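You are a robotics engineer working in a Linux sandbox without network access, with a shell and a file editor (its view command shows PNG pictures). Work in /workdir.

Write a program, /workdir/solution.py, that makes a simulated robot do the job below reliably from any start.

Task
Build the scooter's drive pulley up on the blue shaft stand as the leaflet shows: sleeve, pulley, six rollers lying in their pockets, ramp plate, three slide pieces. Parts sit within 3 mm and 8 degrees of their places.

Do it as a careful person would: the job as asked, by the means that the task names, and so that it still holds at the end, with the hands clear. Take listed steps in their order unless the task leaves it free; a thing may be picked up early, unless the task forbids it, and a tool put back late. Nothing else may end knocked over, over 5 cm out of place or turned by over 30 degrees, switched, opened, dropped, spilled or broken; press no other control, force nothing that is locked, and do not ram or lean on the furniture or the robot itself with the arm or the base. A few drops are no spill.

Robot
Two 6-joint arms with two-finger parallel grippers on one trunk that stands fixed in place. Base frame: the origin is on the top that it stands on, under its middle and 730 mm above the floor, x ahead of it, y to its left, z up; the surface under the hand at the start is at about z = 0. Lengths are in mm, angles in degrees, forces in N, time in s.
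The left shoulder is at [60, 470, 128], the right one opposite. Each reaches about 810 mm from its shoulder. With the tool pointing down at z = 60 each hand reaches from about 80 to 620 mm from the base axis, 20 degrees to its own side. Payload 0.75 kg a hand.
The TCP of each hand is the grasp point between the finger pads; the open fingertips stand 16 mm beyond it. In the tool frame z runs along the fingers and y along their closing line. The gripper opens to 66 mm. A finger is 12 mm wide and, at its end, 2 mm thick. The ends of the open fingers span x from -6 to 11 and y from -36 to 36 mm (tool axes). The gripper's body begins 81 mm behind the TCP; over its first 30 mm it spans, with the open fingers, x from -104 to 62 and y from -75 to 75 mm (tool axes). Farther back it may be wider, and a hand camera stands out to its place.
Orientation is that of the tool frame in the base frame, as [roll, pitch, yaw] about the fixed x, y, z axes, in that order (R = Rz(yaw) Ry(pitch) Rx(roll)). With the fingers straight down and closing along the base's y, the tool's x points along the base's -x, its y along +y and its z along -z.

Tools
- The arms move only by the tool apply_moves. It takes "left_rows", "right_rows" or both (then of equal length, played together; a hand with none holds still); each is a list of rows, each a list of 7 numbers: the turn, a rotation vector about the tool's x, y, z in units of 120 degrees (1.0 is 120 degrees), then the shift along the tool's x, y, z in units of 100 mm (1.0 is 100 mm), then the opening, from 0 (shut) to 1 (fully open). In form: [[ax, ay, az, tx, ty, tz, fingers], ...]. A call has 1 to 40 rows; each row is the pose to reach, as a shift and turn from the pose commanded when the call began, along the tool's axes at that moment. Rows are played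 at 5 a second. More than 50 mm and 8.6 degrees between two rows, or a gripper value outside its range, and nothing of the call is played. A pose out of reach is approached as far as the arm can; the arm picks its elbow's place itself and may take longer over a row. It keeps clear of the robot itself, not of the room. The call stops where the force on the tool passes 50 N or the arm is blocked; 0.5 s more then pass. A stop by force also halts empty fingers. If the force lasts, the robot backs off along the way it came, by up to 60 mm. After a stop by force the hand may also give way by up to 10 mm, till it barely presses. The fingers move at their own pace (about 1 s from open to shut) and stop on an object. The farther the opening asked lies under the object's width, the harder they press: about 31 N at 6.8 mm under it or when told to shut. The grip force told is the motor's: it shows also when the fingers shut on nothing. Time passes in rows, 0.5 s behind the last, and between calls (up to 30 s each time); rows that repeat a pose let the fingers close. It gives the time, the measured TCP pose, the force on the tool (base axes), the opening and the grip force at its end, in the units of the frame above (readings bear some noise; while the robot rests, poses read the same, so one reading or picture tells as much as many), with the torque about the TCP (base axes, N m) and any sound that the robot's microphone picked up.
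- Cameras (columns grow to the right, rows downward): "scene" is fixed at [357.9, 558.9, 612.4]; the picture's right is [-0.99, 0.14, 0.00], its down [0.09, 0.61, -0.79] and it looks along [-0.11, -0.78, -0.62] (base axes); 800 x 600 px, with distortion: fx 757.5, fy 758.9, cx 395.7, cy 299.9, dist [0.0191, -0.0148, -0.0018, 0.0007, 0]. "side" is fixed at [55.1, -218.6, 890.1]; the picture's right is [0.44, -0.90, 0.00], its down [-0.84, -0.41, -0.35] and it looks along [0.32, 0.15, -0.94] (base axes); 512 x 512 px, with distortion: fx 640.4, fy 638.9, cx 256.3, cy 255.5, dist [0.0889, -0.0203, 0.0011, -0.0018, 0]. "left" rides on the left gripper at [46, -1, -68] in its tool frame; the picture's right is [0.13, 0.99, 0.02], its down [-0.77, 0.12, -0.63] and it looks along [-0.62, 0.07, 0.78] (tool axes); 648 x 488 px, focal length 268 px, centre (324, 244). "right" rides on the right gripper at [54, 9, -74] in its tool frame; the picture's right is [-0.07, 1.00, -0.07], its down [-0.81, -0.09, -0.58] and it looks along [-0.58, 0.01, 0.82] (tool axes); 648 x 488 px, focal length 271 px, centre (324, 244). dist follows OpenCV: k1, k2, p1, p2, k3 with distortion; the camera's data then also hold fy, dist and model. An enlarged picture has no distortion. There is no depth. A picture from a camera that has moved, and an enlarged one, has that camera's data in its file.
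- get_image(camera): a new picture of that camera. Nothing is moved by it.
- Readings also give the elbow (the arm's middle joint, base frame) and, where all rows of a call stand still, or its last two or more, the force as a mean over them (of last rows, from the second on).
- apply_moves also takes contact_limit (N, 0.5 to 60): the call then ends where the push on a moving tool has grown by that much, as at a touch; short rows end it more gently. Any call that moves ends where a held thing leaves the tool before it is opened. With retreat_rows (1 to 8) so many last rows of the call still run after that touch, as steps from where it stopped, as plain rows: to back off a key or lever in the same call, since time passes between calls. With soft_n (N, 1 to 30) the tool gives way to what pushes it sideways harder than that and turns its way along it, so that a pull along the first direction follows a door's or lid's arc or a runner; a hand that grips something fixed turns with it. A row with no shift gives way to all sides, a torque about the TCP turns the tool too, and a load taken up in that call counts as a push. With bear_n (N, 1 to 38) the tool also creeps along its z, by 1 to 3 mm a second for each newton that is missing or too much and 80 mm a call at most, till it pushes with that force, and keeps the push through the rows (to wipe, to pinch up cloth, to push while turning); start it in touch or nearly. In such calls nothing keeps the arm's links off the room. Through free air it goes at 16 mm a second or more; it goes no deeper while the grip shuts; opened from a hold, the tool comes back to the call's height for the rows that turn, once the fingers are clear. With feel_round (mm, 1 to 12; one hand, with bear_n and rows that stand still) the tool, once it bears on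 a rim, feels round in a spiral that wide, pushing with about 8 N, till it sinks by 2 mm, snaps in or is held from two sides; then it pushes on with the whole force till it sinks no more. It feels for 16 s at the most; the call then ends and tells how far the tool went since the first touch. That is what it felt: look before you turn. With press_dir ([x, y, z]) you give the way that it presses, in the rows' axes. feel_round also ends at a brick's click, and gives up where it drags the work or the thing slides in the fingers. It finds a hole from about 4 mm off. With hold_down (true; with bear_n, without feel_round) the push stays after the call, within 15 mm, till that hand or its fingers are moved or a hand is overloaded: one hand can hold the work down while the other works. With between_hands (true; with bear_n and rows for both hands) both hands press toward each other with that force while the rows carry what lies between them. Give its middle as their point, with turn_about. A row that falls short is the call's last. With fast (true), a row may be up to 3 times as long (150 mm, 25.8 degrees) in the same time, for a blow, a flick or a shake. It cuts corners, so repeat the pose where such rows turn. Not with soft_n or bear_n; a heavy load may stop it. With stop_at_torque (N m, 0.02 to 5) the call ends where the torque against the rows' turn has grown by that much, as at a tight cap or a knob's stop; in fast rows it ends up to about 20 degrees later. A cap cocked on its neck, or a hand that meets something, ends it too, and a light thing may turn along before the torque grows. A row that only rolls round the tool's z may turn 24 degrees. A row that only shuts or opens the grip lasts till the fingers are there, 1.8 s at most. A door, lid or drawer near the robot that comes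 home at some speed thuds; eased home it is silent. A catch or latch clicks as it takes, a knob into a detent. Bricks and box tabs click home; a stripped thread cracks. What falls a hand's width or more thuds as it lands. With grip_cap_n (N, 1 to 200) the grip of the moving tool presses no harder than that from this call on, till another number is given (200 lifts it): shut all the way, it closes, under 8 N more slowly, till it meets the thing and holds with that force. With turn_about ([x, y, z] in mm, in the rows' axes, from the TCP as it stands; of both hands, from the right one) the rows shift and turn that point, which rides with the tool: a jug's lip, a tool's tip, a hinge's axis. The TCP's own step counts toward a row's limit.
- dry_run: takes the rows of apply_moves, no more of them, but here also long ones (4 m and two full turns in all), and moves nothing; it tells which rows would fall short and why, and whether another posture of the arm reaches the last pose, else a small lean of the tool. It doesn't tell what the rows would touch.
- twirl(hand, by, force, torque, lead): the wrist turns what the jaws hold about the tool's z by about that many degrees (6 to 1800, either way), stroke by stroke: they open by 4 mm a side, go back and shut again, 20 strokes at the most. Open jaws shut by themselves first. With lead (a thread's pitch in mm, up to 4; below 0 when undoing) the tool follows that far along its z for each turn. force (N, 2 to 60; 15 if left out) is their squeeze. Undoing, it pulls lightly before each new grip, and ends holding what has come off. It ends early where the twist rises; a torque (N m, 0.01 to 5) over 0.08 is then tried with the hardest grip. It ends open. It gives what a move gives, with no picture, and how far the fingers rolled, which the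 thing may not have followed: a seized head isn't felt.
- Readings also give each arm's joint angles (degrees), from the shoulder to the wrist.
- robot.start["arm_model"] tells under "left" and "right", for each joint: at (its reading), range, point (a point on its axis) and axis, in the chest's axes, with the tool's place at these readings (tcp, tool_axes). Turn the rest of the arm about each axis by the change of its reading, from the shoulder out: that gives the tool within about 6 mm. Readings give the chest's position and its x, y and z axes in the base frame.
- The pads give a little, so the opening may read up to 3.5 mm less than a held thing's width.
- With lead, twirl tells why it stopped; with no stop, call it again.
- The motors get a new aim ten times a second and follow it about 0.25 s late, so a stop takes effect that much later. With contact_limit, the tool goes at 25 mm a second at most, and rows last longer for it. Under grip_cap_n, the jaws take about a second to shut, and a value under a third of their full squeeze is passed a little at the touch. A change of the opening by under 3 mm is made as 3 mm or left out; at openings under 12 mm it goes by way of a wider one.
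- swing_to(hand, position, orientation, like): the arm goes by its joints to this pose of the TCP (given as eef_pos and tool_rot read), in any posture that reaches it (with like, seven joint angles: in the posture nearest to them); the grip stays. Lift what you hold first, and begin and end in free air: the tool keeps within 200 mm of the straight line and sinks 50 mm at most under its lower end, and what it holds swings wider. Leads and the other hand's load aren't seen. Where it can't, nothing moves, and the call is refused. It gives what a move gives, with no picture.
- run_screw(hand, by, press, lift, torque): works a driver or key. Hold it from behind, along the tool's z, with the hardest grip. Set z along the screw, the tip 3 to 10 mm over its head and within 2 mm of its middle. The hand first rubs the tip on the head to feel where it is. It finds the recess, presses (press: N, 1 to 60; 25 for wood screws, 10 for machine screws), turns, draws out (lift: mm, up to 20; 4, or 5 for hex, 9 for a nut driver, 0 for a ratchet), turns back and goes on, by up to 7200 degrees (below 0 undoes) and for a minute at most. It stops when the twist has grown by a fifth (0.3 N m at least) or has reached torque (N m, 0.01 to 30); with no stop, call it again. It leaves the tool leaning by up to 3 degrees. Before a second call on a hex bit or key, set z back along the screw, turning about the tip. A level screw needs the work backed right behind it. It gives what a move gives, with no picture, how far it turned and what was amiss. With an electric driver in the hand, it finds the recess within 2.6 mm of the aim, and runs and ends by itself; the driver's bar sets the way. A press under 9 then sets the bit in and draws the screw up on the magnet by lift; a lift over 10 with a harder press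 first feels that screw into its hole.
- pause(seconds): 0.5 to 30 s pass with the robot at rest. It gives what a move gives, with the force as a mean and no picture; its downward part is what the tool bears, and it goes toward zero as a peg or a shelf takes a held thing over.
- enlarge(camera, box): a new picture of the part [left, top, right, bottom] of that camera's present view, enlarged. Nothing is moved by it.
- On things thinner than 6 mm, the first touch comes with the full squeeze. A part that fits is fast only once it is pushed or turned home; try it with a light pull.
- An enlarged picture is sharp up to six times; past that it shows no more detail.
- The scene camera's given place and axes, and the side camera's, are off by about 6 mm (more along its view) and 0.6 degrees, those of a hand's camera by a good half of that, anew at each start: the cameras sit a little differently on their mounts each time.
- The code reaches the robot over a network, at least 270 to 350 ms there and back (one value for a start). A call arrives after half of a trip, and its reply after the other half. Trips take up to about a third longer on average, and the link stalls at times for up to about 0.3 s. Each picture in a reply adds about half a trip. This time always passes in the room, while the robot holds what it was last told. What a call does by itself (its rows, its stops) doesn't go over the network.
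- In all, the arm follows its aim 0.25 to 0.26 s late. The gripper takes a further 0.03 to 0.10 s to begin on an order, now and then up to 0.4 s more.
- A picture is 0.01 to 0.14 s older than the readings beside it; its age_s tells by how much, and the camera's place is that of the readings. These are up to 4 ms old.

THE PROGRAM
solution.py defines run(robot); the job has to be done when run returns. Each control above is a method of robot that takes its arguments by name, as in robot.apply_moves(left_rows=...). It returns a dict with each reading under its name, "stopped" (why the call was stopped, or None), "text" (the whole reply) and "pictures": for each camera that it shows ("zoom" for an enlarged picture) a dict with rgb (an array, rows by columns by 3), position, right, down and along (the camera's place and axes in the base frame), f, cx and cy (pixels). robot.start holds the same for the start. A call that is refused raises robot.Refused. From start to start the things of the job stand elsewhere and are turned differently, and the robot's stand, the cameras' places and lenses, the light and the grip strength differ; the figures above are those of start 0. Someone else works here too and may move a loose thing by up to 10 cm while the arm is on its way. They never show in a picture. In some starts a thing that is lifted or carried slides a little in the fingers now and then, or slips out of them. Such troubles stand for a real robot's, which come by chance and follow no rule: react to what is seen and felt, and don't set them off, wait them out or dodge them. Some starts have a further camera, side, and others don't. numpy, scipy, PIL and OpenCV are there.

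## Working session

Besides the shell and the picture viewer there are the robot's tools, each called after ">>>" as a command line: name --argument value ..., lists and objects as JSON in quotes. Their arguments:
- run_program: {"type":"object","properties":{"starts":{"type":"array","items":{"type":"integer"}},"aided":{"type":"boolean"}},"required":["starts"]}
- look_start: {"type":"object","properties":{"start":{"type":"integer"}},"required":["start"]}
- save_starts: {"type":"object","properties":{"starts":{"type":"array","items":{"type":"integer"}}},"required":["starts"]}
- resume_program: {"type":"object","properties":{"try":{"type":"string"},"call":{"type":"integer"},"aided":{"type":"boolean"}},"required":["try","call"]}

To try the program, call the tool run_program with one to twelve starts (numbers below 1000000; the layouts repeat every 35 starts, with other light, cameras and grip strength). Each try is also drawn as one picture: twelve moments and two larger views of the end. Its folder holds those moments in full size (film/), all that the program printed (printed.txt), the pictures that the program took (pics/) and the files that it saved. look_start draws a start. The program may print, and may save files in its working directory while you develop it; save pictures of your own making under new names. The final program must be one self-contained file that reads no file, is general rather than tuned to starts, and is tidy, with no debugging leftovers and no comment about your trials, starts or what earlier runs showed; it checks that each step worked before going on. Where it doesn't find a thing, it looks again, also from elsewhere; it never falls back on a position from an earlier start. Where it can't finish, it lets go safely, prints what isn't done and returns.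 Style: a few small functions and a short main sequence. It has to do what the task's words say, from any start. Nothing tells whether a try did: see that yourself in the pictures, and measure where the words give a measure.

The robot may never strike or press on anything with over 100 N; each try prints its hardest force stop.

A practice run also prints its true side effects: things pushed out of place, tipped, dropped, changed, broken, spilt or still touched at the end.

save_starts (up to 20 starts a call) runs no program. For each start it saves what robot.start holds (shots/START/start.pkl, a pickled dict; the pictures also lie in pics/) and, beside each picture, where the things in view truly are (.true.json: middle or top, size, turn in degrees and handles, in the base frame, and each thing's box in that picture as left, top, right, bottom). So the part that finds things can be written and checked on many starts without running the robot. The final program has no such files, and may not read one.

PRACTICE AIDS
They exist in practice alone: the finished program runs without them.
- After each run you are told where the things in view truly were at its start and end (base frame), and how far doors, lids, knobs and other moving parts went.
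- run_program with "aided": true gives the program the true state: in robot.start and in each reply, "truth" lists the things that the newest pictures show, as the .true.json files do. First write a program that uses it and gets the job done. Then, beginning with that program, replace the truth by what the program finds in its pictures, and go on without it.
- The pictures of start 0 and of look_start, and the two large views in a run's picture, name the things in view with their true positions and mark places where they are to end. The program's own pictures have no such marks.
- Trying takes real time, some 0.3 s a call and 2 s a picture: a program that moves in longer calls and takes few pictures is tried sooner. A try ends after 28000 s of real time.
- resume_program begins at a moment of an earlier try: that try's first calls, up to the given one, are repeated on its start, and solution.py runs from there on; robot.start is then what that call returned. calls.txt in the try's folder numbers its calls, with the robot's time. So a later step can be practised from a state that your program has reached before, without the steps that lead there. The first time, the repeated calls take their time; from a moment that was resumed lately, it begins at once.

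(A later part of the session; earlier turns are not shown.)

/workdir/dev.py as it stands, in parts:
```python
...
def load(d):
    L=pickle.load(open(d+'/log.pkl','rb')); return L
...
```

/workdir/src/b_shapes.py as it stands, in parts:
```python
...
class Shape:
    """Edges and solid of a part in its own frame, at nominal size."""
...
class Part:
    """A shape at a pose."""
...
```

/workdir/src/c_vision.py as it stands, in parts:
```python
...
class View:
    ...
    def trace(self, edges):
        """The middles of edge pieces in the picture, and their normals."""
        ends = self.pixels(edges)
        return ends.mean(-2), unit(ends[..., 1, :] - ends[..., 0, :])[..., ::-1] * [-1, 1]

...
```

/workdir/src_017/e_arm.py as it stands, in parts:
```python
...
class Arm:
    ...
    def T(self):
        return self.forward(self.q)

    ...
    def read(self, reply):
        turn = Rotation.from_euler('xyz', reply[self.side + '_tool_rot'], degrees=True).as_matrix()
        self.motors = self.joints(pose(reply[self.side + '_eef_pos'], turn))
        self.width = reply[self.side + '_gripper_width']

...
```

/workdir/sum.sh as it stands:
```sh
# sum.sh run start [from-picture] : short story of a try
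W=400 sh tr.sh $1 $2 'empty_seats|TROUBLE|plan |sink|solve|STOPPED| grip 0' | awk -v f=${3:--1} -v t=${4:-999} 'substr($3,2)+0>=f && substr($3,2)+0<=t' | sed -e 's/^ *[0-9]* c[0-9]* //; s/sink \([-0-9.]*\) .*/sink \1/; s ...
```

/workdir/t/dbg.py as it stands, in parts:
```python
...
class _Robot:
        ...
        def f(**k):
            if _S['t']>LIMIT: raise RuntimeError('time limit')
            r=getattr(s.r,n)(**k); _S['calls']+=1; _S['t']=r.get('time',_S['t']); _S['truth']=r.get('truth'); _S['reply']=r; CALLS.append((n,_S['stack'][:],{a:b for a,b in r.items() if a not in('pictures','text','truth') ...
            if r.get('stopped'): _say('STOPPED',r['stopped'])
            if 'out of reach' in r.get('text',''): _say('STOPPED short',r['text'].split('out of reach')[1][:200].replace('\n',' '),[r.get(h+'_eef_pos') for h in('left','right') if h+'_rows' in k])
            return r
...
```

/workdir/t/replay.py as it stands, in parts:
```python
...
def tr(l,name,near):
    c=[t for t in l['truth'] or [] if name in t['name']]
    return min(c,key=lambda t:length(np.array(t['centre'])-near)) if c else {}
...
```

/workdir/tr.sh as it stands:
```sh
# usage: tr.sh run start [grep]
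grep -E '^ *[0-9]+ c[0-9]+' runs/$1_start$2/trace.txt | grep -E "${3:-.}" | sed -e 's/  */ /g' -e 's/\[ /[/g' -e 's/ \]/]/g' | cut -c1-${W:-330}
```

>>> run_program --starts '[14,17,24,27,22,15,18,19,20,21,23,26]' --aided true

```text
start 14: the program ran to its end; ended at 1766 s after 517 calls; force stops 0; side effects: none; picture: runs/019_start14/film.png
truly, at the start (base frame, mm): blue shaft stand middle [298.0, 100.0, 30.0], turned -89.0 degrees; steel sleeve middle [357.0, 167.0, 17.0], turned -55.0 degrees; drive pulley middle [274.0, 240.0, 21.0], turned -150.0 degrees; gold ramp plate middle [370.0, -120.0, 6.0], turned -168.0 degrees; red roller middle [292.0, 6.0, 9.0], turned 13.0 degrees; red roller middle [284.0, -63.0, 9.0], turned 3.0 degrees; red roller middle [302.0, -128.0, 9.0], turned -6.0 degrees; red roller middle [249.0, -37.0, 9.0], turned 0.0 degrees; red roller middle [243.0, -66.0, 9.0], turned -176.0 degrees; red roller middle [245.0, -113.0, 9.0], turned 2.0 degrees; black slide piece middle [461.0, 6.0, 11.0], turned 64.0 degrees; black slide piece middle [390.0, -38.0, 11.0], turned 131.0 degrees; black slide piece middle [387.0, 248.0, 11.0], turned -157.0 degrees; pulley parts board middle [331.0, 87.0, 2.0], turned -88.0 degrees; pulley leaflet middle [603.0, 130.0, 125.0], turned -91.0 degrees
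truly, at the end (base frame, mm): blue shaft stand middle [298.0, 100.0, 30.0], turned -89.0 degrees; steel sleeve middle [299.0, 100.0, 28.0], turned 30.0 degrees; drive pulley middle [298.0, 100.0, 32.0], turned 0.0 degrees; gold ramp plate middle [298.0, 100.0, 51.0], turned -121.0 degrees; red roller middle [322.0, 113.0, 32.0], turned 32.0 degrees; red roller middle [274.0, 113.0, 32.0], turned 149.0 degrees; red roller middle [321.0, 86.0, 32.0], turned 151.0 degrees; red roller middle [297.0, 73.0, 32.0], turned -89.0 degrees; red roller middle [275.0, 86.0, 32.0], turned -151.0 degrees; red roller middle [299.0, 127.0, 32.0], turned 90.0 degrees; black slide piece middle [278.0, 66.0, 46.0], turned -120.0 degrees; black slide piece middle [279.0, 133.0, 46.0], turned 120.0 degrees; black slide piece middle [337.0, 99.0, 46.0], turned -1.0 degrees; red checked napkin middle [214.0, -604.0, 17.0], its own corners [[71.0, -622.0, 10.0], [201.0, -686.0, -7.0], [345.0, -659.0, -7.0], [275.0, -484.0, -7.0]], 27% lying open; pulley leaflet middle [603.0, 130.0, 125.0], turned -91.0 degrees; pulley parts board middle [331.0, 87.0, 2.0], turned -88.0 degrees
slide pieces: its seat is out of reach
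slide pieces: its seat is out of reach
The pulley is built.

start 17: the program ran to its end; ended at 1782 s after 559 calls; force stops 0; side effects: none; picture: runs/019_start17/film.png
truly, at the start (base frame, mm): blue shaft stand middle [223.0, 39.0, 30.0], turned -177.0 degrees; steel sleeve middle [334.0, 109.0, 17.0], turned 9.0 degrees; drive pulley middle [171.0, 210.0, 21.0], turned 6.0 degrees; gold ramp plate middle [363.0, -86.0, 5.0], turned -130.0 degrees; red roller middle [218.0, -59.0, 8.0], turned 7.0 degrees; red roller middle [296.0, 143.0, 8.0], turned -171.0 degrees; red roller middle [218.0, -185.0, 8.0], turned 4.0 degrees; red roller middle [173.0, -48.0, 8.0], turned 14.0 degrees; red roller middle [163.0, -105.0, 8.0], turned -7.0 degrees; red roller middle [171.0, -172.0, 8.0], turned 4.0 degrees; black slide piece middle [372.0, 284.0, 2.0], turned 109.0 degrees; black slide piece middle [224.0, -108.0, 10.0], turned 96.0 degrees; black slide piece middle [396.0, 96.0, 2.0], turned -31.0 degrees; pulley parts board middle [244.0, 54.0, 1.0], turned -83.0 degrees; pulley leaflet middle [523.0, 94.0, 123.0], turned -83.0 degrees
truly, at the end (base frame, mm): blue shaft stand middle [223.0, 40.0, 30.0], turned -177.0 degrees; steel sleeve middle [223.0, 39.0, 28.0], turned 146.0 degrees; drive pulley middle [223.0, 39.0, 32.0], turned -6.0 degrees; gold ramp plate middle [224.0, 39.0, 53.0], turned -125.0 degrees; red roller middle [247.0, 22.0, 32.0], turned -37.0 degrees; red roller middle [249.0, 50.0, 32.0], turned 25.0 degrees; red roller middle [220.0, 11.0, 32.0], turned -95.0 degrees; red roller middle [227.0, 67.0, 32.0], turned -96.0 degrees; red roller middle [201.0, 56.0, 32.0], turned -35.0 degrees; red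 roller middle [198.0, 27.0, 32.0], turned -156.0 degrees; black slide piece middle [264.0, 35.0, 48.0], turned -5.0 degrees; black slide piece middle [200.0, 6.0, 48.0], turned -126.0 degrees; black slide piece middle [206.0, 76.0, 48.0], turned 114.0 degrees; pulley leaflet middle [523.0, 94.0, 123.0], turned -83.0 degrees; red checked napkin middle [166.0, -642.0, 15.0], its own corners [[24.0, -669.0, 8.0], [157.0, -724.0, -8.0], [300.0, -690.0, -9.0], [220.0, -519.0, -9.0]], 27% lying open
rollers: it sits askew in the fingers
slide pieces: it does not go in
The pulley is built.

start 24: the program ran to its end; ended at 1680 s after 518 calls; force stops 0; side effects: none; picture: runs/019_start24/film.png
truly, at the start (base frame, mm): blue shaft stand middle [317.0, 40.0, 32.0], turned -71.0 degrees; steel sleeve middle [479.0, 195.0, 11.0], turned -103.0 degrees; drive pulley middle [267.0, 212.0, 22.0], turned -170.0 degrees; gold ramp plate middle [464.0, -147.0, 7.0], turned -64.0 degrees; red roller middle [302.0, -54.0, 10.0], turned 4.0 degrees; red roller middle [305.0, -102.0, 10.0], turned 87.0 degrees; red roller middle [316.0, -167.0, 10.0], turned 2.0 degrees; red roller middle [390.0, 103.0, 10.0], turned -130.0 degrees; red roller middle [247.0, -107.0, 10.0], turned 4.0 degrees; red roller middle [251.0, -155.0, 10.0], turned 4.0 degrees; black slide piece middle [243.0, -58.0, 12.0], turned 94.0 degrees; black slide piece middle [488.0, 92.0, 4.0], turned 150.0 degrees; black slide piece middle [507.0, 55.0, 3.0], turned 109.0 degrees; pulley parts board middle [333.0, 56.0, 3.0], turned -86.0 degrees; pulley leaflet middle [615.0, 77.0, 126.0], turned -86.0 degrees
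truly, at the end (base frame, mm): blue shaft stand middle [318.0, 40.0, 32.0], turned -71.0 degrees; drive pulley middle [318.0, 41.0, 34.0], turned -4.0 degrees; gold ramp plate middle [318.0, 41.0, 54.0], turned -125.0 degrees; red roller middle [321.0, 68.0, 34.0], turned -93.0 degrees; red roller middle [295.0, 57.0, 34.0], turned 146.0 degrees; red roller middle [293.0, 28.0, 34.0], turned -157.0 degrees; red roller middle [343.0, 53.0, 34.0], turned -156.0 degrees; red roller middle [342.0, 26.0, 34.0], turned -36.0 degrees; red roller middle [317.0, 13.0, 34.0], turned -95.0 degrees; black slide piece middle [358.0, 37.0, 49.0], turned -5.0 degrees; black slide piece middle [295.0, 8.0, 49.0], turned -125.0 degrees; black slide piece middle [301.0, 77.0, 49.0], turned 115.0 degrees; red checked napkin middle [225.0, -636.0, 17.0], its own corners [[81.0, -656.0, 10.0], [212.0, -718.0, -6.0], [356.0, -689.0, -7.0], [283.0, -515.0, -7.0]], 27% lying open; pulley leaflet middle [615.0, 77.0, 126.0], turned -86.0 degrees
sleeve: it has slipped out of the fingers
The pulley is built.

start 27: the program ran to its end; ended at 2801 s after 680 calls; force stops 0; side effects: none; picture: runs/019_start27/film.png
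truly, at the start (base frame, mm): blue shaft stand middle [249.0, 58.0, 30.0], turned 103.0 degrees; steel sleeve middle [348.0, 35.0, 17.0], turned -143.0 degrees; drive pulley middle [259.0, 222.0, 20.0], turned -14.0 degrees; gold ramp plate middle [417.0, -76.0, 6.0], turned -98.0 degrees; red roller middle [291.0, -33.0, 9.0], turned 4.0 degrees; red roller middle [298.0, -59.0, 9.0], turned 2.0 degrees; red roller middle [297.0, -126.0, 9.0], turned -11.0 degrees; red roller middle [236.0, -45.0, 9.0], turned 5.0 degrees; red roller middle [238.0, -83.0, 9.0], turned 4.0 degrees; red roller middle [241.0, -129.0, 9.0], turned 4.0 degrees; black slide piece middle [330.0, 269.0, 11.0], turned -79.0 degrees; black slide piece middle [459.0, 139.0, 3.0], turned 30.0 degrees; black slide piece middle [481.0, 101.0, 7.0], turned 121.0 degrees; pulley parts board middle [321.0, 72.0, 2.0], turned -86.0 degrees; pulley leaflet middle [591.0, 83.0, 125.0], turned -86.0 degrees
truly, at the end (base frame, mm): blue shaft stand middle [249.0, 58.0, 30.0], turned 103.0 degrees; steel sleeve middle [249.0, 58.0, 28.0], turned -5.0 degrees; drive pulley middle [250.0, 58.0, 32.0], turned 116.0 degrees; gold ramp plate middle [249.0, 58.0, 51.0], turned -4.0 degrees; red roller middle [252.0, 85.0, 32.0], turned 86.0 degrees; red roller middle [273.0, 43.0, 32.0], turned -35.0 degrees; red roller middle [228.0, 73.0, 32.0], turned -37.0 degrees; red roller middle [275.0, 71.0, 32.0], turned -155.0 degrees; red roller middle [248.0, 32.0, 31.0], turned -95.0 degrees; red roller middle [226.0, 46.0, 32.0], turned 25.0 degrees; black slide piece middle [288.0, 55.0, 46.0], turned -4.0 degrees; black slide piece middle [233.0, 93.0, 46.0], turned 116.0 degrees; black slide piece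 middle [481.0, 101.0, 7.0], turned 121.0 degrees; red checked napkin middle [210.0, -620.0, 17.0], its own corners [[66.0, -639.0, 10.0], [197.0, -701.0, -7.0], [341.0, -673.0, -7.0], [269.0, -499.0, -7.0]], 27% lying open; pulley leaflet middle [591.0, 83.0, 125.0], turned -86.0 degrees; pulley parts board middle [321.0, 72.0, 2.0], turned -86.0 degrees
sleeve: it is no longer where it was
ramp plate: it has slipped out of the fingers
ramp plate: it has slipped out of the fingers
slide pieces: no hand can take it and fit it
slide pieces: no hand can take it and fit it
slide pieces: no hand can take it and fit it
slide pieces: it is no longer where it was
slide pieces: no hand can take it and fit it
elf.side + '_rows': rows})
  File "solution.py", line 1490, in f
    if _S['t']>LIMIT: raise RuntimeError('time limit')
                      ^^^^^^^^^^^^^^^^^^^^^^^^^^^^^^^^
RuntimeError: time limit

start 22: the program ran to its end; ended at 2121 s after 636 calls; force stops 0; side effects: none; picture: runs/019_start22/film.png
truly, at the start (base frame, mm): blue shaft stand middle [320.0, 57.0, 37.0], turned -78.0 degrees; steel sleeve middle [418.0, 262.0, 23.0], turned 68.0 degrees; drive pulley middle [285.0, 210.0, 27.0], turned -41.0 degrees; gold ramp plate middle [403.0, -135.0, 12.0], turned 62.0 degrees; red roller middle [297.0, -45.0, 15.0], turned -4.0 degrees; red roller middle [291.0, -112.0, 15.0], turned 173.0 degrees; red roller middle [291.0, -148.0, 15.0], turned 175.0 degrees; red roller middle [250.0, -48.0, 15.0], turned -179.0 degrees; red roller middle [252.0, -100.0, 15.0], turned -8.0 degrees; red roller middle [233.0, -141.0, 15.0], turned 3.0 degrees; black slide piece middle [511.0, 164.0, 7.0], turned 81.0 degrees; black slide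 piece middle [454.0, -64.0, 17.0], turned -45.0 degrees; black slide piece middle [366.0, 207.0, 17.0], turned -15.0 degrees; pulley parts board middle [335.0, 45.0, 7.0], turned -92.0 degrees; pulley leaflet middle [624.0, 95.0, 130.0], turned -91.0 degrees
truly, at the end (base frame, mm): blue shaft stand middle [321.0, 57.0, 37.0], turned -78.0 degrees; steel sleeve middle [321.0, 56.0, 35.0], turned -25.0 degrees; drive pulley middle [321.0, 56.0, 39.0], turned -110.0 degrees; gold ramp plate middle [321.0, 56.0, 59.0], turned -111.0 degrees; red roller middle [326.0, 27.0, 39.0], turned -80.0 degrees; red roller middle [294.0, 66.0, 39.0], turned -20.0 degrees; red roller middle [348.0, 47.0, 39.0], turned -21.0 degrees; red roller middle [299.0, 38.0, 39.0], turned -140.0 degrees; red roller middle [316.0, 85.0, 39.0], turned 100.0 degrees; red roller middle [344.0, 74.0, 39.0], turned 41.0 degrees; black slide piece middle [361.0, 63.0, 54.0], turned 9.0 degrees; black slide piece middle [307.0, 18.0, 54.0], turned -110.0 degrees; black slide piece middle [295.0, 88.0, 54.0], turned 130.0 degrees; red checked napkin middle [159.0, -633.0, 22.0], its own corners [[14.0, -639.0, 15.0], [138.0, -713.0, -2.0], [284.0, -699.0, -2.0], [229.0, -518.0, -2.0]], 27% lying open; pulley leaflet middle [624.0, 95.0, 130.0], turned -91.0 degrees
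slide pieces: it does not go in
The pulley is built.

start 15: the program ran to its end; ended at 1458 s after 450 calls; force stops 0; side effects: none; picture: runs/019_start15/film.png
truly, at the start (base frame, mm): blue shaft stand middle [278.0, -2.0, 31.0], turned -171.0 degrees; steel sleeve middle [380.0, 115.0, 18.0], turned -25.0 degrees; drive pulley middle [267.0, 163.0, 22.0], turned -124.0 degrees; gold ramp plate middle [402.0, -150.0, 7.0], turned 153.0 degrees; red roller middle [389.0, -14.0, 11.0], turned 122.0 degrees; red roller middle [295.0, -93.0, 11.0], turned 3.0 degrees; red roller middle [300.0, -175.0, 11.0], turned -8.0 degrees; red roller middle [239.0, -96.0, 11.0], turned 3.0 degrees; red roller middle [241.0, -143.0, 11.0], turned 3.0 degrees; red roller middle [244.0, -190.0, 11.0], turned -48.0 degrees; black slide piece middle [315.0, -127.0, 12.0], turned -95.0 degrees; black slide piece middle [369.0, 178.0, 12.0], turned -147.0 degrees; black slide piece middle [403.0, 75.0, 12.0], turned 150.0 degrees; pulley parts board middle [327.0, 12.0, 3.0], turned -87.0 degrees; pulley leaflet middle [599.0, -20.0, 126.0], turned -85.0 degrees
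truly, at the end (base frame, mm): blue shaft stand middle [279.0, -3.0, 31.0], turned -171.0 degrees; steel sleeve middle [279.0, -3.0, 29.0], turned 114.0 degrees; drive pulley middle [279.0, -2.0, 33.0], turned -5.0 degrees; gold ramp plate middle [279.0, -2.0, 52.0], turned -126.0 degrees; red roller middle [305.0, 9.0, 33.0], turned -155.0 degrees; red roller middle [302.0, -17.0, 33.0], turned -36.0 degrees; red roller middle [282.0, 24.0, 33.0], turned 86.0 degrees; red roller middle [257.0, 13.0, 33.0], turned -36.0 degrees; red roller middle [278.0, -30.0, 33.0], turned -97.0 degrees; red roller middle [255.0, -14.0, 33.0], turned -154.0 degrees; black slide piece middle [257.0, -34.0, 48.0], turned -126.0 degrees; black slide piece middle [318.0, -6.0, 48.0], turned -5.0 degrees; black slide piece middle [263.0, 33.0, 48.0], turned 115.0 degrees
The pulley is built.

start 18: the program ran to its end; ended at 1489 s after 445 calls; force stops 0; side effects: none; picture: runs/019_start18/film.png
truly, at the start (base frame, mm): blue shaft stand middle [321.0, 23.0, 35.0], turned -76.0 degrees; steel sleeve middle [452.0, 226.0, 21.0], turned -41.0 degrees; drive pulley middle [267.0, 162.0, 25.0], turned -108.0 degrees; gold ramp plate middle [431.0, -181.0, 10.0], turned 159.0 degrees; red roller middle [266.0, -96.0, 13.0], turned 4.0 degrees; red roller middle [294.0, -159.0, 13.0], turned 2.0 degrees; red roller middle [450.0, 42.0, 13.0], turned 178.0 degrees; red roller middle [233.0, -112.0, 13.0], turned 2.0 degrees; red roller middle [235.0, -161.0, 13.0], turned 2.0 degrees; red roller middle [234.0, -226.0, 13.0], turned 20.0 degrees; black slide piece middle [455.0, -77.0, 15.0], turned 42.0 degrees; black slide piece middle [487.0,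 124.0, 7.0], turned -7.0 degrees; black slide piece middle [296.0, -226.0, 15.0], turned 99.0 degrees; pulley parts board middle [327.0, 1.0, 6.0], turned -88.0 degrees; pulley leaflet middle [616.0, 9.0, 128.0], turned -87.0 degrees
truly, at the end (base frame, mm): blue shaft stand middle [320.0, 24.0, 35.0], turned -76.0 degrees; steel sleeve middle [321.0, 24.0, 33.0], turned -94.0 degrees; drive pulley middle [320.0, 24.0, 37.0], turned -120.0 degrees; gold ramp plate middle [321.0, 23.0, 57.0], turned 121.0 degrees; red roller middle [321.0, 52.0, 37.0], turned -89.0 degrees; red roller middle [294.0, 38.0, 37.0], turned -31.0 degrees; red roller middle [345.0, 10.0, 37.0], turned -29.0 degrees; red roller middle [320.0, -5.0, 37.0], turned -90.0 degrees; red roller middle [295.0, 10.0, 37.0], turned 30.0 degrees; black slide piece middle [299.0, 59.0, 52.0], turned 121.0 degrees; black slide piece middle [361.0, 24.0, 52.0], turned 1.0 degrees; black slide piece middle [300.0, -12.0, 52.0], turned -119.0 degrees; red checked napkin middle [194.0, -687.0, 20.0], its own corners [[50.0, -702.0, 13.0], [179.0, -768.0, -3.0], [324.0, -745.0, -4.0], [258.0, -568.0, -4.0]], 27% lying open
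The pulley is built.

start 19: the program ran to its end; ended at 1464 s after 455 calls; force stops 0; side effects: none; picture: runs/019_start19/film.png
truly, at the start (base frame, mm): blue shaft stand middle [323.0, 1.0, 33.0], turned -90.0 degrees; steel sleeve middle [441.0, 219.0, 19.0], turned -175.0 degrees; drive pulley middle [298.0, 178.0, 23.0], turned -95.0 degrees; gold ramp plate middle [417.0, -190.0, 8.0], turned -51.0 degrees; red roller middle [229.0, -176.0, 11.0], turned 176.0 degrees; red roller middle [290.0, -133.0, 11.0], turned 176.0 degrees; red roller middle [456.0, 165.0, 11.0], turned -1.0 degrees; red roller middle [234.0, -62.0, 11.0], turned -178.0 degrees; red roller middle [233.0, -128.0, 12.0], turned 26.0 degrees; red roller middle [366.0, 88.0, 11.0], turned 39.0 degrees; black slide piece middle [470.0, 71.0, 13.0], turned -116.0 degrees; black slide piece middle [273.0, -205.0, 13.0], turned -98.0 degrees; black slide piece middle [275.0, -87.0, 13.0], turned -112.0 degrees; pulley parts board middle [339.0, 17.0, 4.0], turned -94.0 degrees; pulley leaflet middle [621.0, -4.0, 127.0], turned -94.0 degrees
truly, at the end (base frame, mm): blue shaft stand middle [324.0, 0.0, 33.0], turned -90.0 degrees; steel sleeve middle [324.0, 0.0, 31.0], turned 111.0 degrees; drive pulley middle [323.0, 1.0, 35.0], turned -130.0 degrees; gold ramp plate middle [324.0, 0.0, 54.0], turned 110.0 degrees; red roller middle [319.0, -27.0, 35.0], turned -101.0 degrees; red roller middle [302.0, 19.0, 35.0], turned -39.0 degrees; red roller middle [349.0, 10.0, 35.0], turned 22.0 degrees; red roller middle [344.0, -17.0, 35.0], turned -38.0 degrees; red roller middle [298.0, -9.0, 35.0], turned 18.0 degrees; red roller middle [329.0,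 28.0, 35.0], turned 80.0 degrees; black slide piece middle [310.0, 37.0, 49.0], turned 110.0 degrees; black slide piece middle [362.0, -6.0, 49.0], turned -10.0 degrees; black slide piece middle [298.0, -30.0, 49.0], turned -130.0 degrees
The pulley is built.

start 20: the program ran to its end; ended at 1421 s after 428 calls; force stops 0; side effects: none; picture: runs/019_start20/film.png
truly, at the start (base frame, mm): blue shaft stand middle [314.0, 23.0, 29.0], turned -89.0 degrees; steel sleeve middle [414.0, 197.0, 16.0], turned 110.0 degrees; drive pulley middle [297.0, 166.0, 20.0], turned 161.0 degrees; gold ramp plate middle [373.0, -193.0, 5.0], turned 85.0 degrees; red roller middle [287.0, -114.0, 8.0], turned -9.0 degrees; red roller middle [449.0, 178.0, 8.0], turned 20.0 degrees; red roller middle [476.0, 148.0, 8.0], turned 42.0 degrees; red roller middle [225.0, -88.0, 8.0], turned -168.0 degrees; red roller middle [220.0, -135.0, 8.0], turned 179.0 degrees; red roller middle [214.0, -182.0, 8.0], turned -168.0 degrees; black slide piece middle [250.0, -209.0, 10.0], turned -105.0 degrees; black slide piece middle [384.0, 147.0, 10.0], turned -134.0 degrees; black slide piece middle [276.0, -141.0, 10.0], turned -97.0 degrees; pulley parts board middle [331.0, 5.0, 1.0], turned -97.0 degrees; pulley leaflet middle [598.0, -12.0, 124.0], turned -95.0 degrees
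truly, at the end (base frame, mm): blue shaft stand middle [314.0, 22.0, 29.0], turned -89.0 degrees; steel sleeve middle [313.0, 22.0, 28.0], turned -122.0 degrees; drive pulley middle [314.0, 23.0, 31.0], turned -122.0 degrees; gold ramp plate middle [313.0, 22.0, 51.0], turned -2.0 degrees; red roller middle [336.0, 8.0, 31.0], turned -31.0 degrees; red roller middle [315.0, 50.0, 31.0], turned 87.0 degrees; red roller middle [338.0, 35.0, 31.0], turned 29.0 degrees; red roller middle [291.0, 37.0, 31.0], turned 150.0 degrees; red roller middle [289.0, 9.0, 31.0], turned 27.0 degrees; red roller middle [313.0, -5.0, 31.0], turned -92.0 degrees; black slide piece middle [295.0, 57.0, 46.0], turned 118.0 degrees; black slide piece middle [353.0, 21.0, 46.0], turned -2.0 degrees; black slide piece middle [293.0, -11.0, 46.0], turned -122.0 degrees
The pulley is built.

start 21: the program ran to its end; ended at 1580 s after 487 calls; force stops 0; side effects: none; picture: runs/019_start21/film.png
truly, at the start (base frame, mm): blue shaft stand middle [306.0, 50.0, 29.0], turned -6.0 degrees; steel sleeve middle [396.0, 255.0, 16.0], turned 102.0 degrees; drive pulley middle [267.0, 215.0, 19.0], turned 126.0 degrees; gold ramp plate middle [411.0, -163.0, 5.0], turned -169.0 degrees; red roller middle [307.0, -54.0, 8.0], turned -2.0 degrees; red roller middle [311.0, -89.0, 8.0], turned -174.0 degrees; red roller middle [321.0, -118.0, 8.0], turned -177.0 degrees; red roller middle [248.0, -65.0, 8.0], turned 16.0 degrees; red roller middle [255.0, -95.0, 8.0], turned -174.0 degrees; red roller middle [260.0, -148.0, 8.0], turned -178.0 degrees; black slide piece middle [390.0, 293.0, 9.0], turned 94.0 degrees; black slide piece middle [501.0, -143.0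, 2.0], turned 74.0 degrees; black slide piece middle [353.0, 179.0, 9.0], turned 6.0 degrees; pulley parts board middle [334.0, 65.0, 0.0], turned -84.0 degrees; pulley leaflet middle [609.0, 113.0, 124.0], turned -83.0 degrees
truly, at the end (base frame, mm): blue shaft stand middle [306.0, 49.0, 29.0], turned -6.0 degrees; steel sleeve middle [307.0, 49.0, 27.0], turned -29.0 degrees; drive pulley middle [307.0, 49.0, 31.0], turned 118.0 degrees; gold ramp plate middle [306.0, 49.0, 50.0], turned -1.0 degrees; red roller middle [306.0, 20.0, 31.0], turned -92.0 degrees; red roller middle [330.0, 34.0, 31.0], turned -33.0 degrees; red roller middle [309.0, 77.0, 31.0], turned 90.0 degrees; red roller middle [331.0, 61.0, 31.0], turned 27.0 degrees; red roller middle [282.0, 63.0, 31.0], turned 148.0 degrees; red roller middle [283.0, 35.0, 31.0], turned -152.0 degrees; black slide piece middle [345.0, 48.0, 45.0], turned -1.0 degrees; black slide piece middle [286.0, 15.0, 45.0], turned -121.0 degrees; black slide piece middle [288.0, 83.0, 45.0], turned 118.0 degrees; pulley leaflet middle [609.0, 113.0, 124.0], turned -83.0 degrees; pulley parts board middle [334.0, 65.0, 0.0], turned -84.0 degrees
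rollers: the stand is no longer where it was
The pulley is built.

start 23: the program ran to its end; ended at 1578 s after 467 calls; force stops 0; side effects: none; picture: runs/019_start23/film.png
truly, at the start (base frame, mm): blue shaft stand middle [236.0, 47.0, 30.0], turned -37.0 degrees; steel sleeve middle [411.0, 226.0, 17.0], turned -70.0 degrees; drive pulley middle [231.0, 217.0, 21.0], turned 20.0 degrees; gold ramp plate middle [357.0, -160.0, 6.0], turned 54.0 degrees; red roller middle [271.0, -69.0, 9.0], turned 9.0 degrees; red roller middle [246.0, -106.0, 9.0], turned 24.0 degrees; red roller middle [285.0, -134.0, 9.0], turned 5.0 degrees; red roller middle [206.0, -47.0, 9.0], turned -176.0 degrees; red roller middle [209.0, -94.0, 9.0], turned -176.0 degrees; red roller middle [209.0, -162.0, 9.0], turned -174.0 degrees; black slide piece middle [340.0, 210.0, 11.0], turned 54.0 degrees; black slide piece middle [340.0, 256.0, 11.0], turned 97.0 degrees; black slide piece middle [366.0, 93.0, 11.0], turned -87.0 degrees; pulley parts board middle [294.0, 64.0, 2.0], turned -86.0 degrees; pulley leaflet middle [562.0, 137.0, 125.0], turned -86.0 degrees
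truly, at the end (base frame, mm): blue shaft stand middle [237.0, 46.0, 30.0], turned -37.0 degrees; steel sleeve middle [237.0, 46.0, 28.0], turned 89.0 degrees; drive pulley middle [237.0, 45.0, 32.0], turned 3.0 degrees; gold ramp plate middle [237.0, 46.0, 52.0], turned 123.0 degrees; red roller middle [213.0, 31.0, 32.0], turned 33.0 degrees; red roller middle [238.0, 18.0, 32.0], turned -87.0 degrees; red roller middle [236.0, 73.0, 32.0], turned 95.0 degrees; red roller middle [260.0, 60.0, 32.0], turned 35.0 degrees; red roller middle [262.0, 33.0, 32.0], turned -29.0 degrees; red roller middle [212.0, 59.0, 32.0], turned -27.0 degrees; black slide piece middle [216.0, 79.0, 47.0], turned 123.0 degrees; black slide piece middle [219.0, 10.0, 47.0], turned -117.0 degrees; black slide piece middle [276.0, 48.0, 47.0], turned 2.0 degrees; pulley leaflet middle [562.0, 137.0, 125.0], turned -86.0 degrees; red checked napkin middle [180.0, -627.0, 16.0], its own corners [[37.0, -646.0, 9.0], [167.0, -709.0, -7.0], [311.0, -682.0, -8.0], [240.0, -507.0, -8.0]], 27% lying open
ramp plate: it has slipped out of the fingers
The pulley is built.

start 26: the program ran to its end; ended at 1599 s after 450 calls; force stops 0; side effects: none; picture: runs/019_start26/film.png
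truly, at the start (base frame, mm): blue shaft stand middle [310.0, 65.0, 36.0], turned -75.0 degrees; steel sleeve middle [471.0, 178.0, 16.0], turned 14.0 degrees; drive pulley middle [261.0, 212.0, 27.0], turned -176.0 degrees; gold ramp plate middle [371.0, -90.0, 13.0], turned -133.0 degrees; red roller middle [269.0, -58.0, 16.0], turned -164.0 degrees; red roller middle [284.0, -104.0, 16.0], turned -166.0 degrees; red roller middle [279.0, -164.0, 16.0], turned -178.0 degrees; red roller middle [228.0, -45.0, 16.0], turned -173.0 degrees; red roller middle [231.0, -74.0, 16.0], turned 177.0 degrees; red roller middle [232.0, -146.0, 16.0], turned 35.0 degrees; black slide piece middle [405.0, 197.0, 17.0], turned 77.0 degrees; black slide piece middle [423.0, 1.0, 17.0], turned 115.0 degrees; black slide piece middle [476.0, -10.0, 10.0], turned 110.0 degrees; pulley parts board middle [317.0, 61.0, 8.0], turned -88.0 degrees; pulley leaflet middle [600.0, 71.0, 132.0], turned -88.0 degrees
truly, at the end (base frame, mm): blue shaft stand middle [310.0, 65.0, 36.0], turned -75.0 degrees; steel sleeve middle [310.0, 65.0, 34.0], turned 44.0 degrees; drive pulley middle [309.0, 64.0, 38.0], turned -2.0 degrees; gold ramp plate middle [310.0, 65.0, 57.0], turned 118.0 degrees; red roller middle [311.0, 92.0, 38.0], turned 88.0 degrees; red roller middle [333.0, 76.0, 38.0], turned 29.0 degrees; red roller middle [309.0, 37.0, 38.0], turned -92.0 degrees; red roller middle [333.0, 50.0, 38.0], turned -34.0 degrees; red roller middle [286.0, 79.0, 38.0], turned 148.0 degrees; red roller middle [286.0, 51.0, 38.0], turned -153.0 degrees; black slide piece middle [348.0, 63.0, 53.0], turned -2.0 degrees; black slide piece middle [292.0, 99.0, 53.0], turned 118.0 degrees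; black slide piece middle [289.0, 32.0, 53.0], turned -122.0 degrees; red checked napkin middle [182.0, -627.0, 23.0], its own corners [[38.0, -641.0, 16.0], [167.0, -708.0, 0.0], [312.0, -685.0, -1.0], [246.0, -508.0, -1.0]], 27% lying open; pulley leaflet middle [600.0, 71.0, 132.0], turned -88.0 degrees
The pulley is built.
```

```bash
cd /workdir && cp -r src src_019 && cat t/truth.py | head -20; for s in 24 18 27 17 22 14; do echo "== $s"; sh sum.sh 019 $s; done
```

```text
# truth.py run start [from]: assembly state relative to stand/pulley at each check
exec(open("/workdir/dev.py").read())
L=load(f'runs/{sys.argv[1]}_start{sys.argv[2]}'); last=None
for i,l in enumerate(L):
    if not l['truth'] or i<int((sys.argv+['0'])[3]): continue
    if last is None: last=''
    P=[t for t in l['truth'] if 'drive' in t['name']]
    if not P or 'views_of' not in l['tag']: continue
    P=P[0]; c=np.array(P['centre']); s=f"pul {c.round()} {P.get('yaw')} |"
    for t in l['truth']:
        if 'centre' in t and t is not P and length(np.array(t['centre'])[:2]-c[:2])<60 and any(k in t['name'] for k in('roller','slide','ramp')):
            v=np.array(t['centre'])-c; s+=f" {t['name'][:2]} r{length(v[:2]):.1f} z{v[2]:.1f} y{((t.get('yaw') or 0)-(heading(v) if 'ramp' not in t['name'] else P.get('yaw') or 0)+15)%30-15:.0f};"
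    if s!=last: print(i,s)
    last=s
== 24
 p12 solve_calibration [-1.5 315.8 37.8 0.5] 1.00 [0.3 -0.5 0.8 -2.3 -1.5 0.3] [1.8 0.2 0.7 -4.7 -1.6 -1.8]; p23 sleeve 1; p25 lT c0 w24 0,0; p26 g22.4; p29 STOPPED stopped in row 5 (left hand): the held thing left the tool; the commanded pose is now the measured one; !slide_to of the fingers; p31 sleeve 0; p33 pulley 1; lT c0 w37 0,0; p34 g35.5; p37 sink 0.7; p39 pulley 0; p41 ro 6; p43 rT c1 w15 3,0; p44 g13.4; p47 sink 1.4; p49 ro 5; p51 lT c1 w15 2,0; p52 g13.4; p55 sink 1.8; p57 ro 4; p59 rT c1 w15 3,0; p60 g13.4; p63 sink 2.7; p65 ro 3; p67 rT c1 w15 0,0; p68 g13.4; p71 sink 0.4; p73 ro 2; p75 rT c1 w15 3,0; p76 g13.4; p79 sink 0.5; p81 ro 1; p83 lT c1 w15 16,0; p84 g13.4; p87 sink 0.4; p89 ro 0; p91 ramp plate 1; rT c1 w30 0,0; p92 g27.5; p96 sink 1.1; p98 ramp plate 0; p100 sl 3; p102 lT c0 w20 1,0; p103 g18.5; p106 sink 5.7; p109 sink 2.3; p111 sl 2; p113 lF c22 w15 22,27; p114 g13.6; p116 lF c14 w15 46,30; p117 g13.8; p119 lT c0 w20 1,0; p120 g18.5; p123 sink 20.5; p126 sink 10.9; p129 sink 10.9; p132 sink 1.0; p134 sl 1; p136 lT c1 w20 12,10; p137 g18.5; p140 sink 4.8; p143 sink 4.4; p145 sl 0;
== 18
 p12 solve_calibration [-1. 319.5 23.8 1.9] 1.00 [-0.2 0.3 -0. 0.2 -0.2 3.6] [-0.6 0.6 -0.4 1.5 0.8 2.]; p23 sleeve 1; p25 lT c0 w24 1,0; p26 g22.7; p29 sink 0.7; p31 sleeve 0; p33 pulley 1; lT c0 w37 0,0; p34 g36.2; p37 sink 0.3; p39 pulley 0; p41 ro 6; p43 lT c1 w15 2,0; p44 g13.8; p47 sink -1.3; p49 ro 5; p51 rT c1 w15 1,0; p52 g13.8; p55 sink 0.3; p57 ro 4; p59 rT c1 w15 3,0; p60 g13.8; p63 sink -1.6; p65 ro 3; p67 rT c1 w15 0,0; p68 g13.8; p71 sink -0.8; p73 ro 2; p75 rT c1 w15 2,0; p76 g13.4; p79 sink -2.2; p81 ro 1; p83 lT c1 w15 15,0; p84 g13.8; p87 sink 3.0; p90 sink 1.6; p92 ro 0; p94 ramp plate 1; rT c0 w30 1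,0; p95 g29.1; p98 sink 0.9; p100 ramp plate 0; p102 sl 3; p104 rT c0 w20 1,0; p105 g18.9; p108 sink 0.4; p110 sl 2; p112 lT c1 w20 1,0; p113 g18.9; p116 sink -0.0; p118 sl 1; p120 rT c1 w20 9,10; p121 g18.9; p124 sink -2.4; p126 sl 0;
== 27
 p12 solve_calibration [-6.6 245.1 56.7 -3.] 1.00 [-1.6 0.4 0.2 1.1 -2. -0.9] [-0.9 0.7 -0.4 1. 2.7 2.7]; p23 sleeve 1; p24 !inspect r where it was; p26 sleeve 1; p36 lT c0 w22 1,0; p37 g21.0; p40 sink 0.4; p42 sleeve 0; p44 pulley 1; lT c0 w35 1,0; p45 g33.9; p49 sink 0.4; p51 pulley 0; p53 ro 6; p55 rT c1 w14 3,0; p56 g12.9; p59 sink 0.9; p61 ro 5; p63 rT c1 w14 3,0; p64 g12.6; p67 sink -0.3; p69 ro 4; p71 rT c1 w14 3,0; p72 g12.6; p75 sink -0.6; p77 ro 3; p79 lT c1 w14 2,0; p80 g12.9; p83 sink 4.4; p86 sink 0.8; p88 ro 2; p90 rT c2 w14 3,0; p91 g12.9; p94 sink 0.2; p96 ro 1; p98 lT c1 w14 4,0; p99 g12.6; p102 sink -0.7; p104 ro 0; p106 ramp plate 1; rT c1 w28 1,0; p107 g27.3; p108 STOPPED stopped in row 1 (right hand): the held thing left the tool; the commanded pose is now the measured one; !fit_in of the fingers; p110 ramp plate 1; p119 rT c1 w28 1,0; p120 g26.4; STOPPED stopped in row 7 (right hand): the held thing left the tool; the commanded pose is now the measured one; !slide_to of the fingers; p122 ramp plate 1; p131 rT c1 w28 0,0; p132 g27.3; p136 sink 11.9; p140 sink -1.0; p142 ramp plate 0; p144 sl 3; p146 lT c1 w19 11,10; p147 g17.7; p150 sink 3.1; p153 sink 0.3; p155 sl 2; p157 !plan it and fit it; p159 sl 2; p161 lT c1 w19 1,0; p162 g17.7; p165 sink 1.9; p167 sl 1; p178 !plan it and fit it; p180 sl 1; p190 !plan it and fit it; p192 sl 1; p203 !inspect r where it was; p205 sl 1; p216 !plan it and fit it; p218 sl 1;
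== 17
 p12 solve_calibration [-0.3 219.8 40.4 -4.8] 0.99 [-0.4 0.5 -0.3 0.2 0.8 1.5] [-0.4 0. -0.3 3.2 0.1 2.6]; p21 sleeve 1; p23 lT c0 w24 1,0; p24 g22.4; p27 sink 2.3; p29 sleeve 0; p31 pulley 1; lT c0 w37 1,0; p32 g36.4; p36 sink -0.1; p38 pulley 0; p40 ro 6; p42 lT c1 w15 4,0; p43 g13.9; p46 sink 0.2; p48 ro 5; p50 rT c1 w15 5,0; p51 g14.3; p54 sink 9.9; p57 !sight_held in the fingers; p59 ro 5; p61 rT c1 w15 3,0; p62 g13.9; p65 sink -1.8; p67 ro 4; p69 rT c1 w15 1,0; p70 g13.9; p73 sink 0.2; p75 ro 3; p77 rT c1 w15 1,0; p78 g13.9; p81 sink 0.3; p83 ro 2; p85 lT c1 w15 3,0; p86 g14.3; p89 sink -0.3; p91 ro 1; p93 rT c1 w15 3,0; p94 g13.9; p97 sink -0.6; p99 ro 0; p101 ramp plate 1; rT c0 w30 1,0; p102 g28.2; p106 sink 0.9; p108 ramp plate 0; p110 sl 3; p112 lT c0 w20 1,0; p113 g19.0; p116 sink -0.9; p118 sl 2; p120 lT c0 w20 0,0; p121 g19.0; p124 sink 11.4; p127 sink 0.6; p129 sl 1; p131 rT c0 w20 1,0; p132 g19.0; p135 sink 3.3; p138 sink 15.8; p141 sink 15.5; p144 sink 15.7; p147 sink 21.2; p150 sink 17.4; !fit_in does not go in; p152 sl 1; p154 rT c0 w20 1,0; p155 g19.0; p158 sink -0.6; p160 sl 0;
== 22
 p12 solve_calibration [-0.7 315.9 54.2 2.8] 1.00 [-2. 0.3 0.3 2.9 -1.7 -1.1] [1.3 1. -0.7 -3.6 1.4 0.5]; p22 sleeve 1; p24 lT c0 w24 0,0; p25 g22.6; p28 sink -1.5; p30 sleeve 0; p32 pulley 1; lT c0 w37 0,0; p33 g36.5; p37 sink 0.9; p39 pulley 0; p41 ro 6; p43 rT c1 w15 4,0; p44 g13.9; p47 sink -0.3; p49 ro 5; p51 rT c1 w15 3,0; p52 g13.9; p55 sink -0.5; p57 ro 4; p59 rT c3 w15 3,30; p60 g13.9; p63 sink 0.9; p65 ro 3; p67 lT c1 w15 14,0; p68 g13.6; p71 sink 0.6; p73 ro 2; p75 lT c2 w15 31,0; p76 g13.9; p79 sink 0.7; p81 ro 1; p83 rF c5 w15 1,0; p84 g13.9; p86 lT c1 w15 3,0; p87 g13.9; p90 sink 0.5; p92 ro 0; p94 ramp plate 1; rT c1 w30 10,10; p95 g29.3; p99 sink -1.8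; p101 ramp plate 0; p103 sl 3; p105 lF c14 w15 13,7; p106 g13.9; p108 lF c11 w15 37,40; p109 g14.2; p111 lT c0 w20 1,0; p112 g19.1; p115 sink 2.3; p117 sl 2; p119 rT c0 w20 1,0; p120 g19.1; p123 sink 11.7; p126 sink 18.8; p129 sink 12.4; p132 sink 17.4; p135 sink 13.7; p138 sink 19.3; !fit_in does not go in; p140 sl 2; p142 rT c0 w20 0,0; p143 g19.1; p146 sink 11.8; p149 sink 3.7; p151 sl 1; p153 lT c0 w20 2,0; p154 g19.1; p157 sink 11.0; p160 sink 13.6; p163 sink 17.9; p166 sink 2.6; p168 sl 0;
== 14
 p12 solve_calibration [-5.6 298.8 98.2 1.5] 0.99 [-1.8 -0.1 -0.4 3. -1. 0.2] [0.8 0.5 -0.5 -2.2 0.1 3.3]; p20 sleeve 1; p22 lT c0 w23 1,0; p23 g21.6; p26 sink -0.8; p28 sleeve 0; p30 pulley 1; lT c0 w35 1,0; p31 g34.5; p35 sink 1.0; p37 pulley 0; p39 ro 6; p41 lT c1 w14 1,0; p42 g13.1; p45 sink 0.3; p47 ro 5; p49 rT c4 w14 2,30; p50 g13.3; p53 sink 1.8; p55 ro 4; p57 lT c1 w14 2,0; p58 g13.1; p61 sink 2.0; p65 ro 3; p67 lT c1 w14 15,0; p68 g13.1; p71 sink 0.7; p73 ro 2; p75 lT c1 w14 2,0; p76 g13.3; p79 sink -1.2; p81 ro 1; p83 lT c4 w14 45,0; p84 g13.1; p87 sink 2.1; p89 ro 0; p91 ramp plate 1; rT c3 w28 20,20; p92 g27.6; p96 sink 0.6; p98 ramp plate 0; p100 sl 3; p102 lT c1 w19 13,10; p103 g18.2; p106 sink 0.3; p108 sl 2; p110 rT c5 w19 28,30; p111 g17.7; p114 !fit_in s out of reach; p116 sl 2; p118 rT c5 w19 28,30; p119 g17.9; p122 sink 5.5; p125 !fit_in s out of reach; p127 sl 2; p129 lT c4 w19 22,20; p130 g18.2; p133 sink 0.6; p135 sl 1; p137 lT c1 w19 10,10; p138 g18.2; p141 sink 0.4; p143 sl 0;
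```

```bash
cd /workdir && python3 - <<'E'
import pickle
for s,name in ((24,'sleeve'),(18,'roller')):
    L=pickle.load(open(f'runs/019_start{s}/log.pkl','rb')); last=None
    for i,l in enumerate(L):
        c=[tuple(int(x) for x in t['centre'])+(t['tilt'],) for t in l['truth'] or [] if name in t['name'] and (s==24 or abs(t['centre'][0]-346)+abs(t['centre'][1]-38)<12)]
        if c and c!=last: print(s,i,c,end='; '); last=c
        if c: seen=i
    print('\nlast seen',seen,'of',len(L))
E
```

```text
24 2 [(479, 195, 11, 0)]; 24 27 [(477, 195, 43, 1)]; 24 28 [(322, 28, 99, 1)]; 24 30 [(318, 40, 30, 0)]; 24 38 [(317, 41, 30, 0)]; 24 48 [(318, 40, 30, 0)]; 24 64 [(318, 41, 30, 0)]; 24 88 [(317, 41, 30, 0)]; 24 107 [(318, 41, 30, 0)]; 24 124 [(318, 40, 30, 0)]; 24 127 [(319, 40, 30, 0)]; 24 133 [(318, 41, 30, 0)]; 
last seen 145 of 146
18 48 [(347, 36, 37, 90)]; 18 56 [(346, 36, 37, 90)]; 18 72 [(346, 35, 37, 90)]; 18 80 [(347, 36, 37, 90)]; 18 88 [(347, 35, 37, 90)]; 18 91 [(345, 39, 37, 90)]; 18 109 [(345, 38, 37, 90)]; 
last seen 126 of 127
```

```bash
cd /workdir && cat > t/j1.py <<'E'
__name__='x'; exec(open('/workdir/t/replay.py').read())
import re
# slide insertions: believed and true tilt/yaw of the held slide at each aim, and the outcome
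for a in sys.argv[1:]:
  for rd in sorted(glob.glob('runs/%s_start%s'%tuple(a.split(':')))):
    L=load(rd); sinks={int(m[1]):m[2] for m in re.finditer(r'p(\d+) +sink (.*)',open(rd+'/trace.txt').read())}
    for i,l in enumerate(L):
        if not(l['tag'].endswith('sight_held') and l['held'][0]=='Slide'): continue
        Shape.scale=l['scale']; P=[Part(Slide,f[1]) for f in l['fits']]; t=tr(l,'slide',P[0].centre); pu=tr(l,'drive',0) or tr(L[i-1],'drive',0); pl=tr(l,'ramp',0) or tr(L[i-1],'ramp',0)
        s=sinks.get(i,''); last=re.findall(r'\[([^\]]*)\]',s)
        e=np.array(last[-1].split(),float) if last else np.zeros(3); e=P[0].T[:3,:3].T@e
        print(rd.split('start')[1],i,l['side'][0],'fit tilt',*['%.1f(%.2f)'%(np.degrees(np.arcsin(p.T[2,0])),f[2]) for p,f in zip(P,l['fits'])],'true',t.get('tilt'),'yaw err %.0f'%((t.get('yaw',0)-pu.get('yaw',0)+60)%120-60),'plate %.0f'%((pl.get('yaw',0)-pu.get('yaw',0)+60)%120-60),pl.get('tilt'),'short',s.split(' ')[0],'at',e[:2].round(1))
E
python3 t/j1.py 019:17 019:22 019:24
```

```text
17 116 l fit tilt 0.4(0.61) 0.2(0.64) true 2 yaw err 1 plate 0 0 short -0.9 at [-0.3  0.1]
17 124 l fit tilt -0.8(0.68) -0.5(0.68) true 1 yaw err -1 plate 0 0 short 11.4 at [-0.6  0.1]
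17 127 l fit tilt -0.2(0.68) -0.7(0.68) true 1 yaw err -3 plate 0 0 short 0.6 at [-1.3  0.4]
17 135 r fit tilt 0.1(0.68) -1.5(0.61) true 1 yaw err 2 plate 0 0 short 3.3 at [ 0.3 -0.5]
17 138 r fit tilt 0.2(0.64) 2.4(0.63) true 1 yaw err 3 plate 0 0 short 15.8 at [-0.6 -0.4]
17 141 r fit tilt -0.4(0.64) 2.9(0.63) true 1 yaw err 2 plate 0 0 short 15.5 at [-0.7 -0.3]
17 144 r fit tilt 0.0(0.61) 3.3(0.63) true 2 yaw err 3 plate 1 0 short 15.7 at [-2.2 -0.8]
17 147 r fit tilt 1.0(0.55) 2.2(0.56) true 1 yaw err -5 plate 0 0 short 21.2 at [-0.3 -0.8]
17 150 r fit tilt 0.7(0.55) -3.4(0.56) true 1 yaw err -8 plate 0 0 short 17.4 at [-0.6  0.4]
17 158 r fit tilt -1.2(0.63) -1.8(0.65) true 2 yaw err -1 plate 0 0 short -0.6 at [-1.2  0.5]
22 115 l fit tilt -0.0(0.74) -0.2(0.73) true 1 yaw err 0 plate 0 0 short 2.3 at [ 0.2 -0.7]
22 123 r fit tilt -0.6(0.66) -1.9(0.59) true 1 yaw err 0 plate 1 0 short 11.7 at [0.5 1.6]
22 126 r fit tilt -0.4(0.64) -0.7(0.63) true 1 yaw err -2 plate 1 0 short 18.8 at [-1.   0.3]
22 129 r fit tilt -0.6(0.64) 0.4(0.65) true 1 yaw err -5 plate 0 0 short 12.4 at [-1.7 -0.4]
22 132 r fit tilt -0.0(0.66) 0.7(0.69) true 1 yaw err 1 plate 0 0 short 17.4 at [-1.6 -0.8]
22 135 r fit tilt 0.1(0.64) 0.9(0.67) true 1 yaw err -5 plate 0 0 short 13.7 at [ 0.2 -1.2]
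22 138 r fit tilt -0.2(0.67) 0.3(0.69) true 1 yaw err -1 plate 0 0 short 19.3 at [-0.6  0. ]
22 146 r fit tilt -1.2(0.53) -3.7(0.49) true 1 yaw err -1 plate 0 0 short 11.8 at [-0.5  0.3]
22 149 r fit tilt -0.4(0.54) -2.2(0.49) true 1 yaw err -2 plate -1 0 short 3.7 at [-0.1 -0.1]
22 157 l fit tilt 0.2(0.64) 0.3(0.64) true 2 yaw err 1 plate 0 0 short 11.0 at [-0.1 -2. ]
22 160 l fit tilt -0.4(0.65) -0.9(0.66) true 1 yaw err 4 plate 0 0 short 13.6 at [-1.2 -1.1]
22 163 l fit tilt 0.5(0.65) -0.2(0.66) true 1 yaw err 2 plate 0 0 short 17.9 at [-1.5  0.9]
22 166 l fit tilt 0.0(0.67) -0.7(0.68) true 1 yaw err 3 plate 0 0 short 2.6 at [-0.8 -0.9]
24 106 l fit tilt -0.8(0.62) -1.9(0.61) true 1 yaw err 1 plate -1 0 short 5.7 at [-0.1 -1.6]
24 109 l fit tilt 0.1(0.61) 0.2(0.60) true 1 yaw err 2 plate 0 0 short 2.3 at [ 0.4 -1.3]
24 123 l fit tilt -0.6(0.71) -1.3(0.71) true 1 yaw err 1 plate 2 0 short 20.5 at [-0.4 -0.3]
24 126 l fit tilt 0.2(0.72) 0.3(0.71) true 2 yaw err -5 plate 2 0 short 10.9 at [-0.7  0.1]
24 129 l fit tilt -0.3(0.70) -0.4(0.75) true 1 yaw err -2 plate 1 0 short 10.9 at [-0.5 -0.4]
24 132 l fit tilt -0.1(0.73) 0.1(0.73) true 2 yaw err 1 plate 2 0 short 1.0 at [ 0.5 -0.4]
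24 140 l fit tilt 0.3(0.74) 1.0(0.72) true 2 yaw err -1 plate -1 0 short 4.8 at [0.7 1.2]
24 143 l fit tilt 0.4(0.74) 0.9(0.73) true 1 yaw err 0 plate -1 0 short 4.4 at [0.3 0.4]
```

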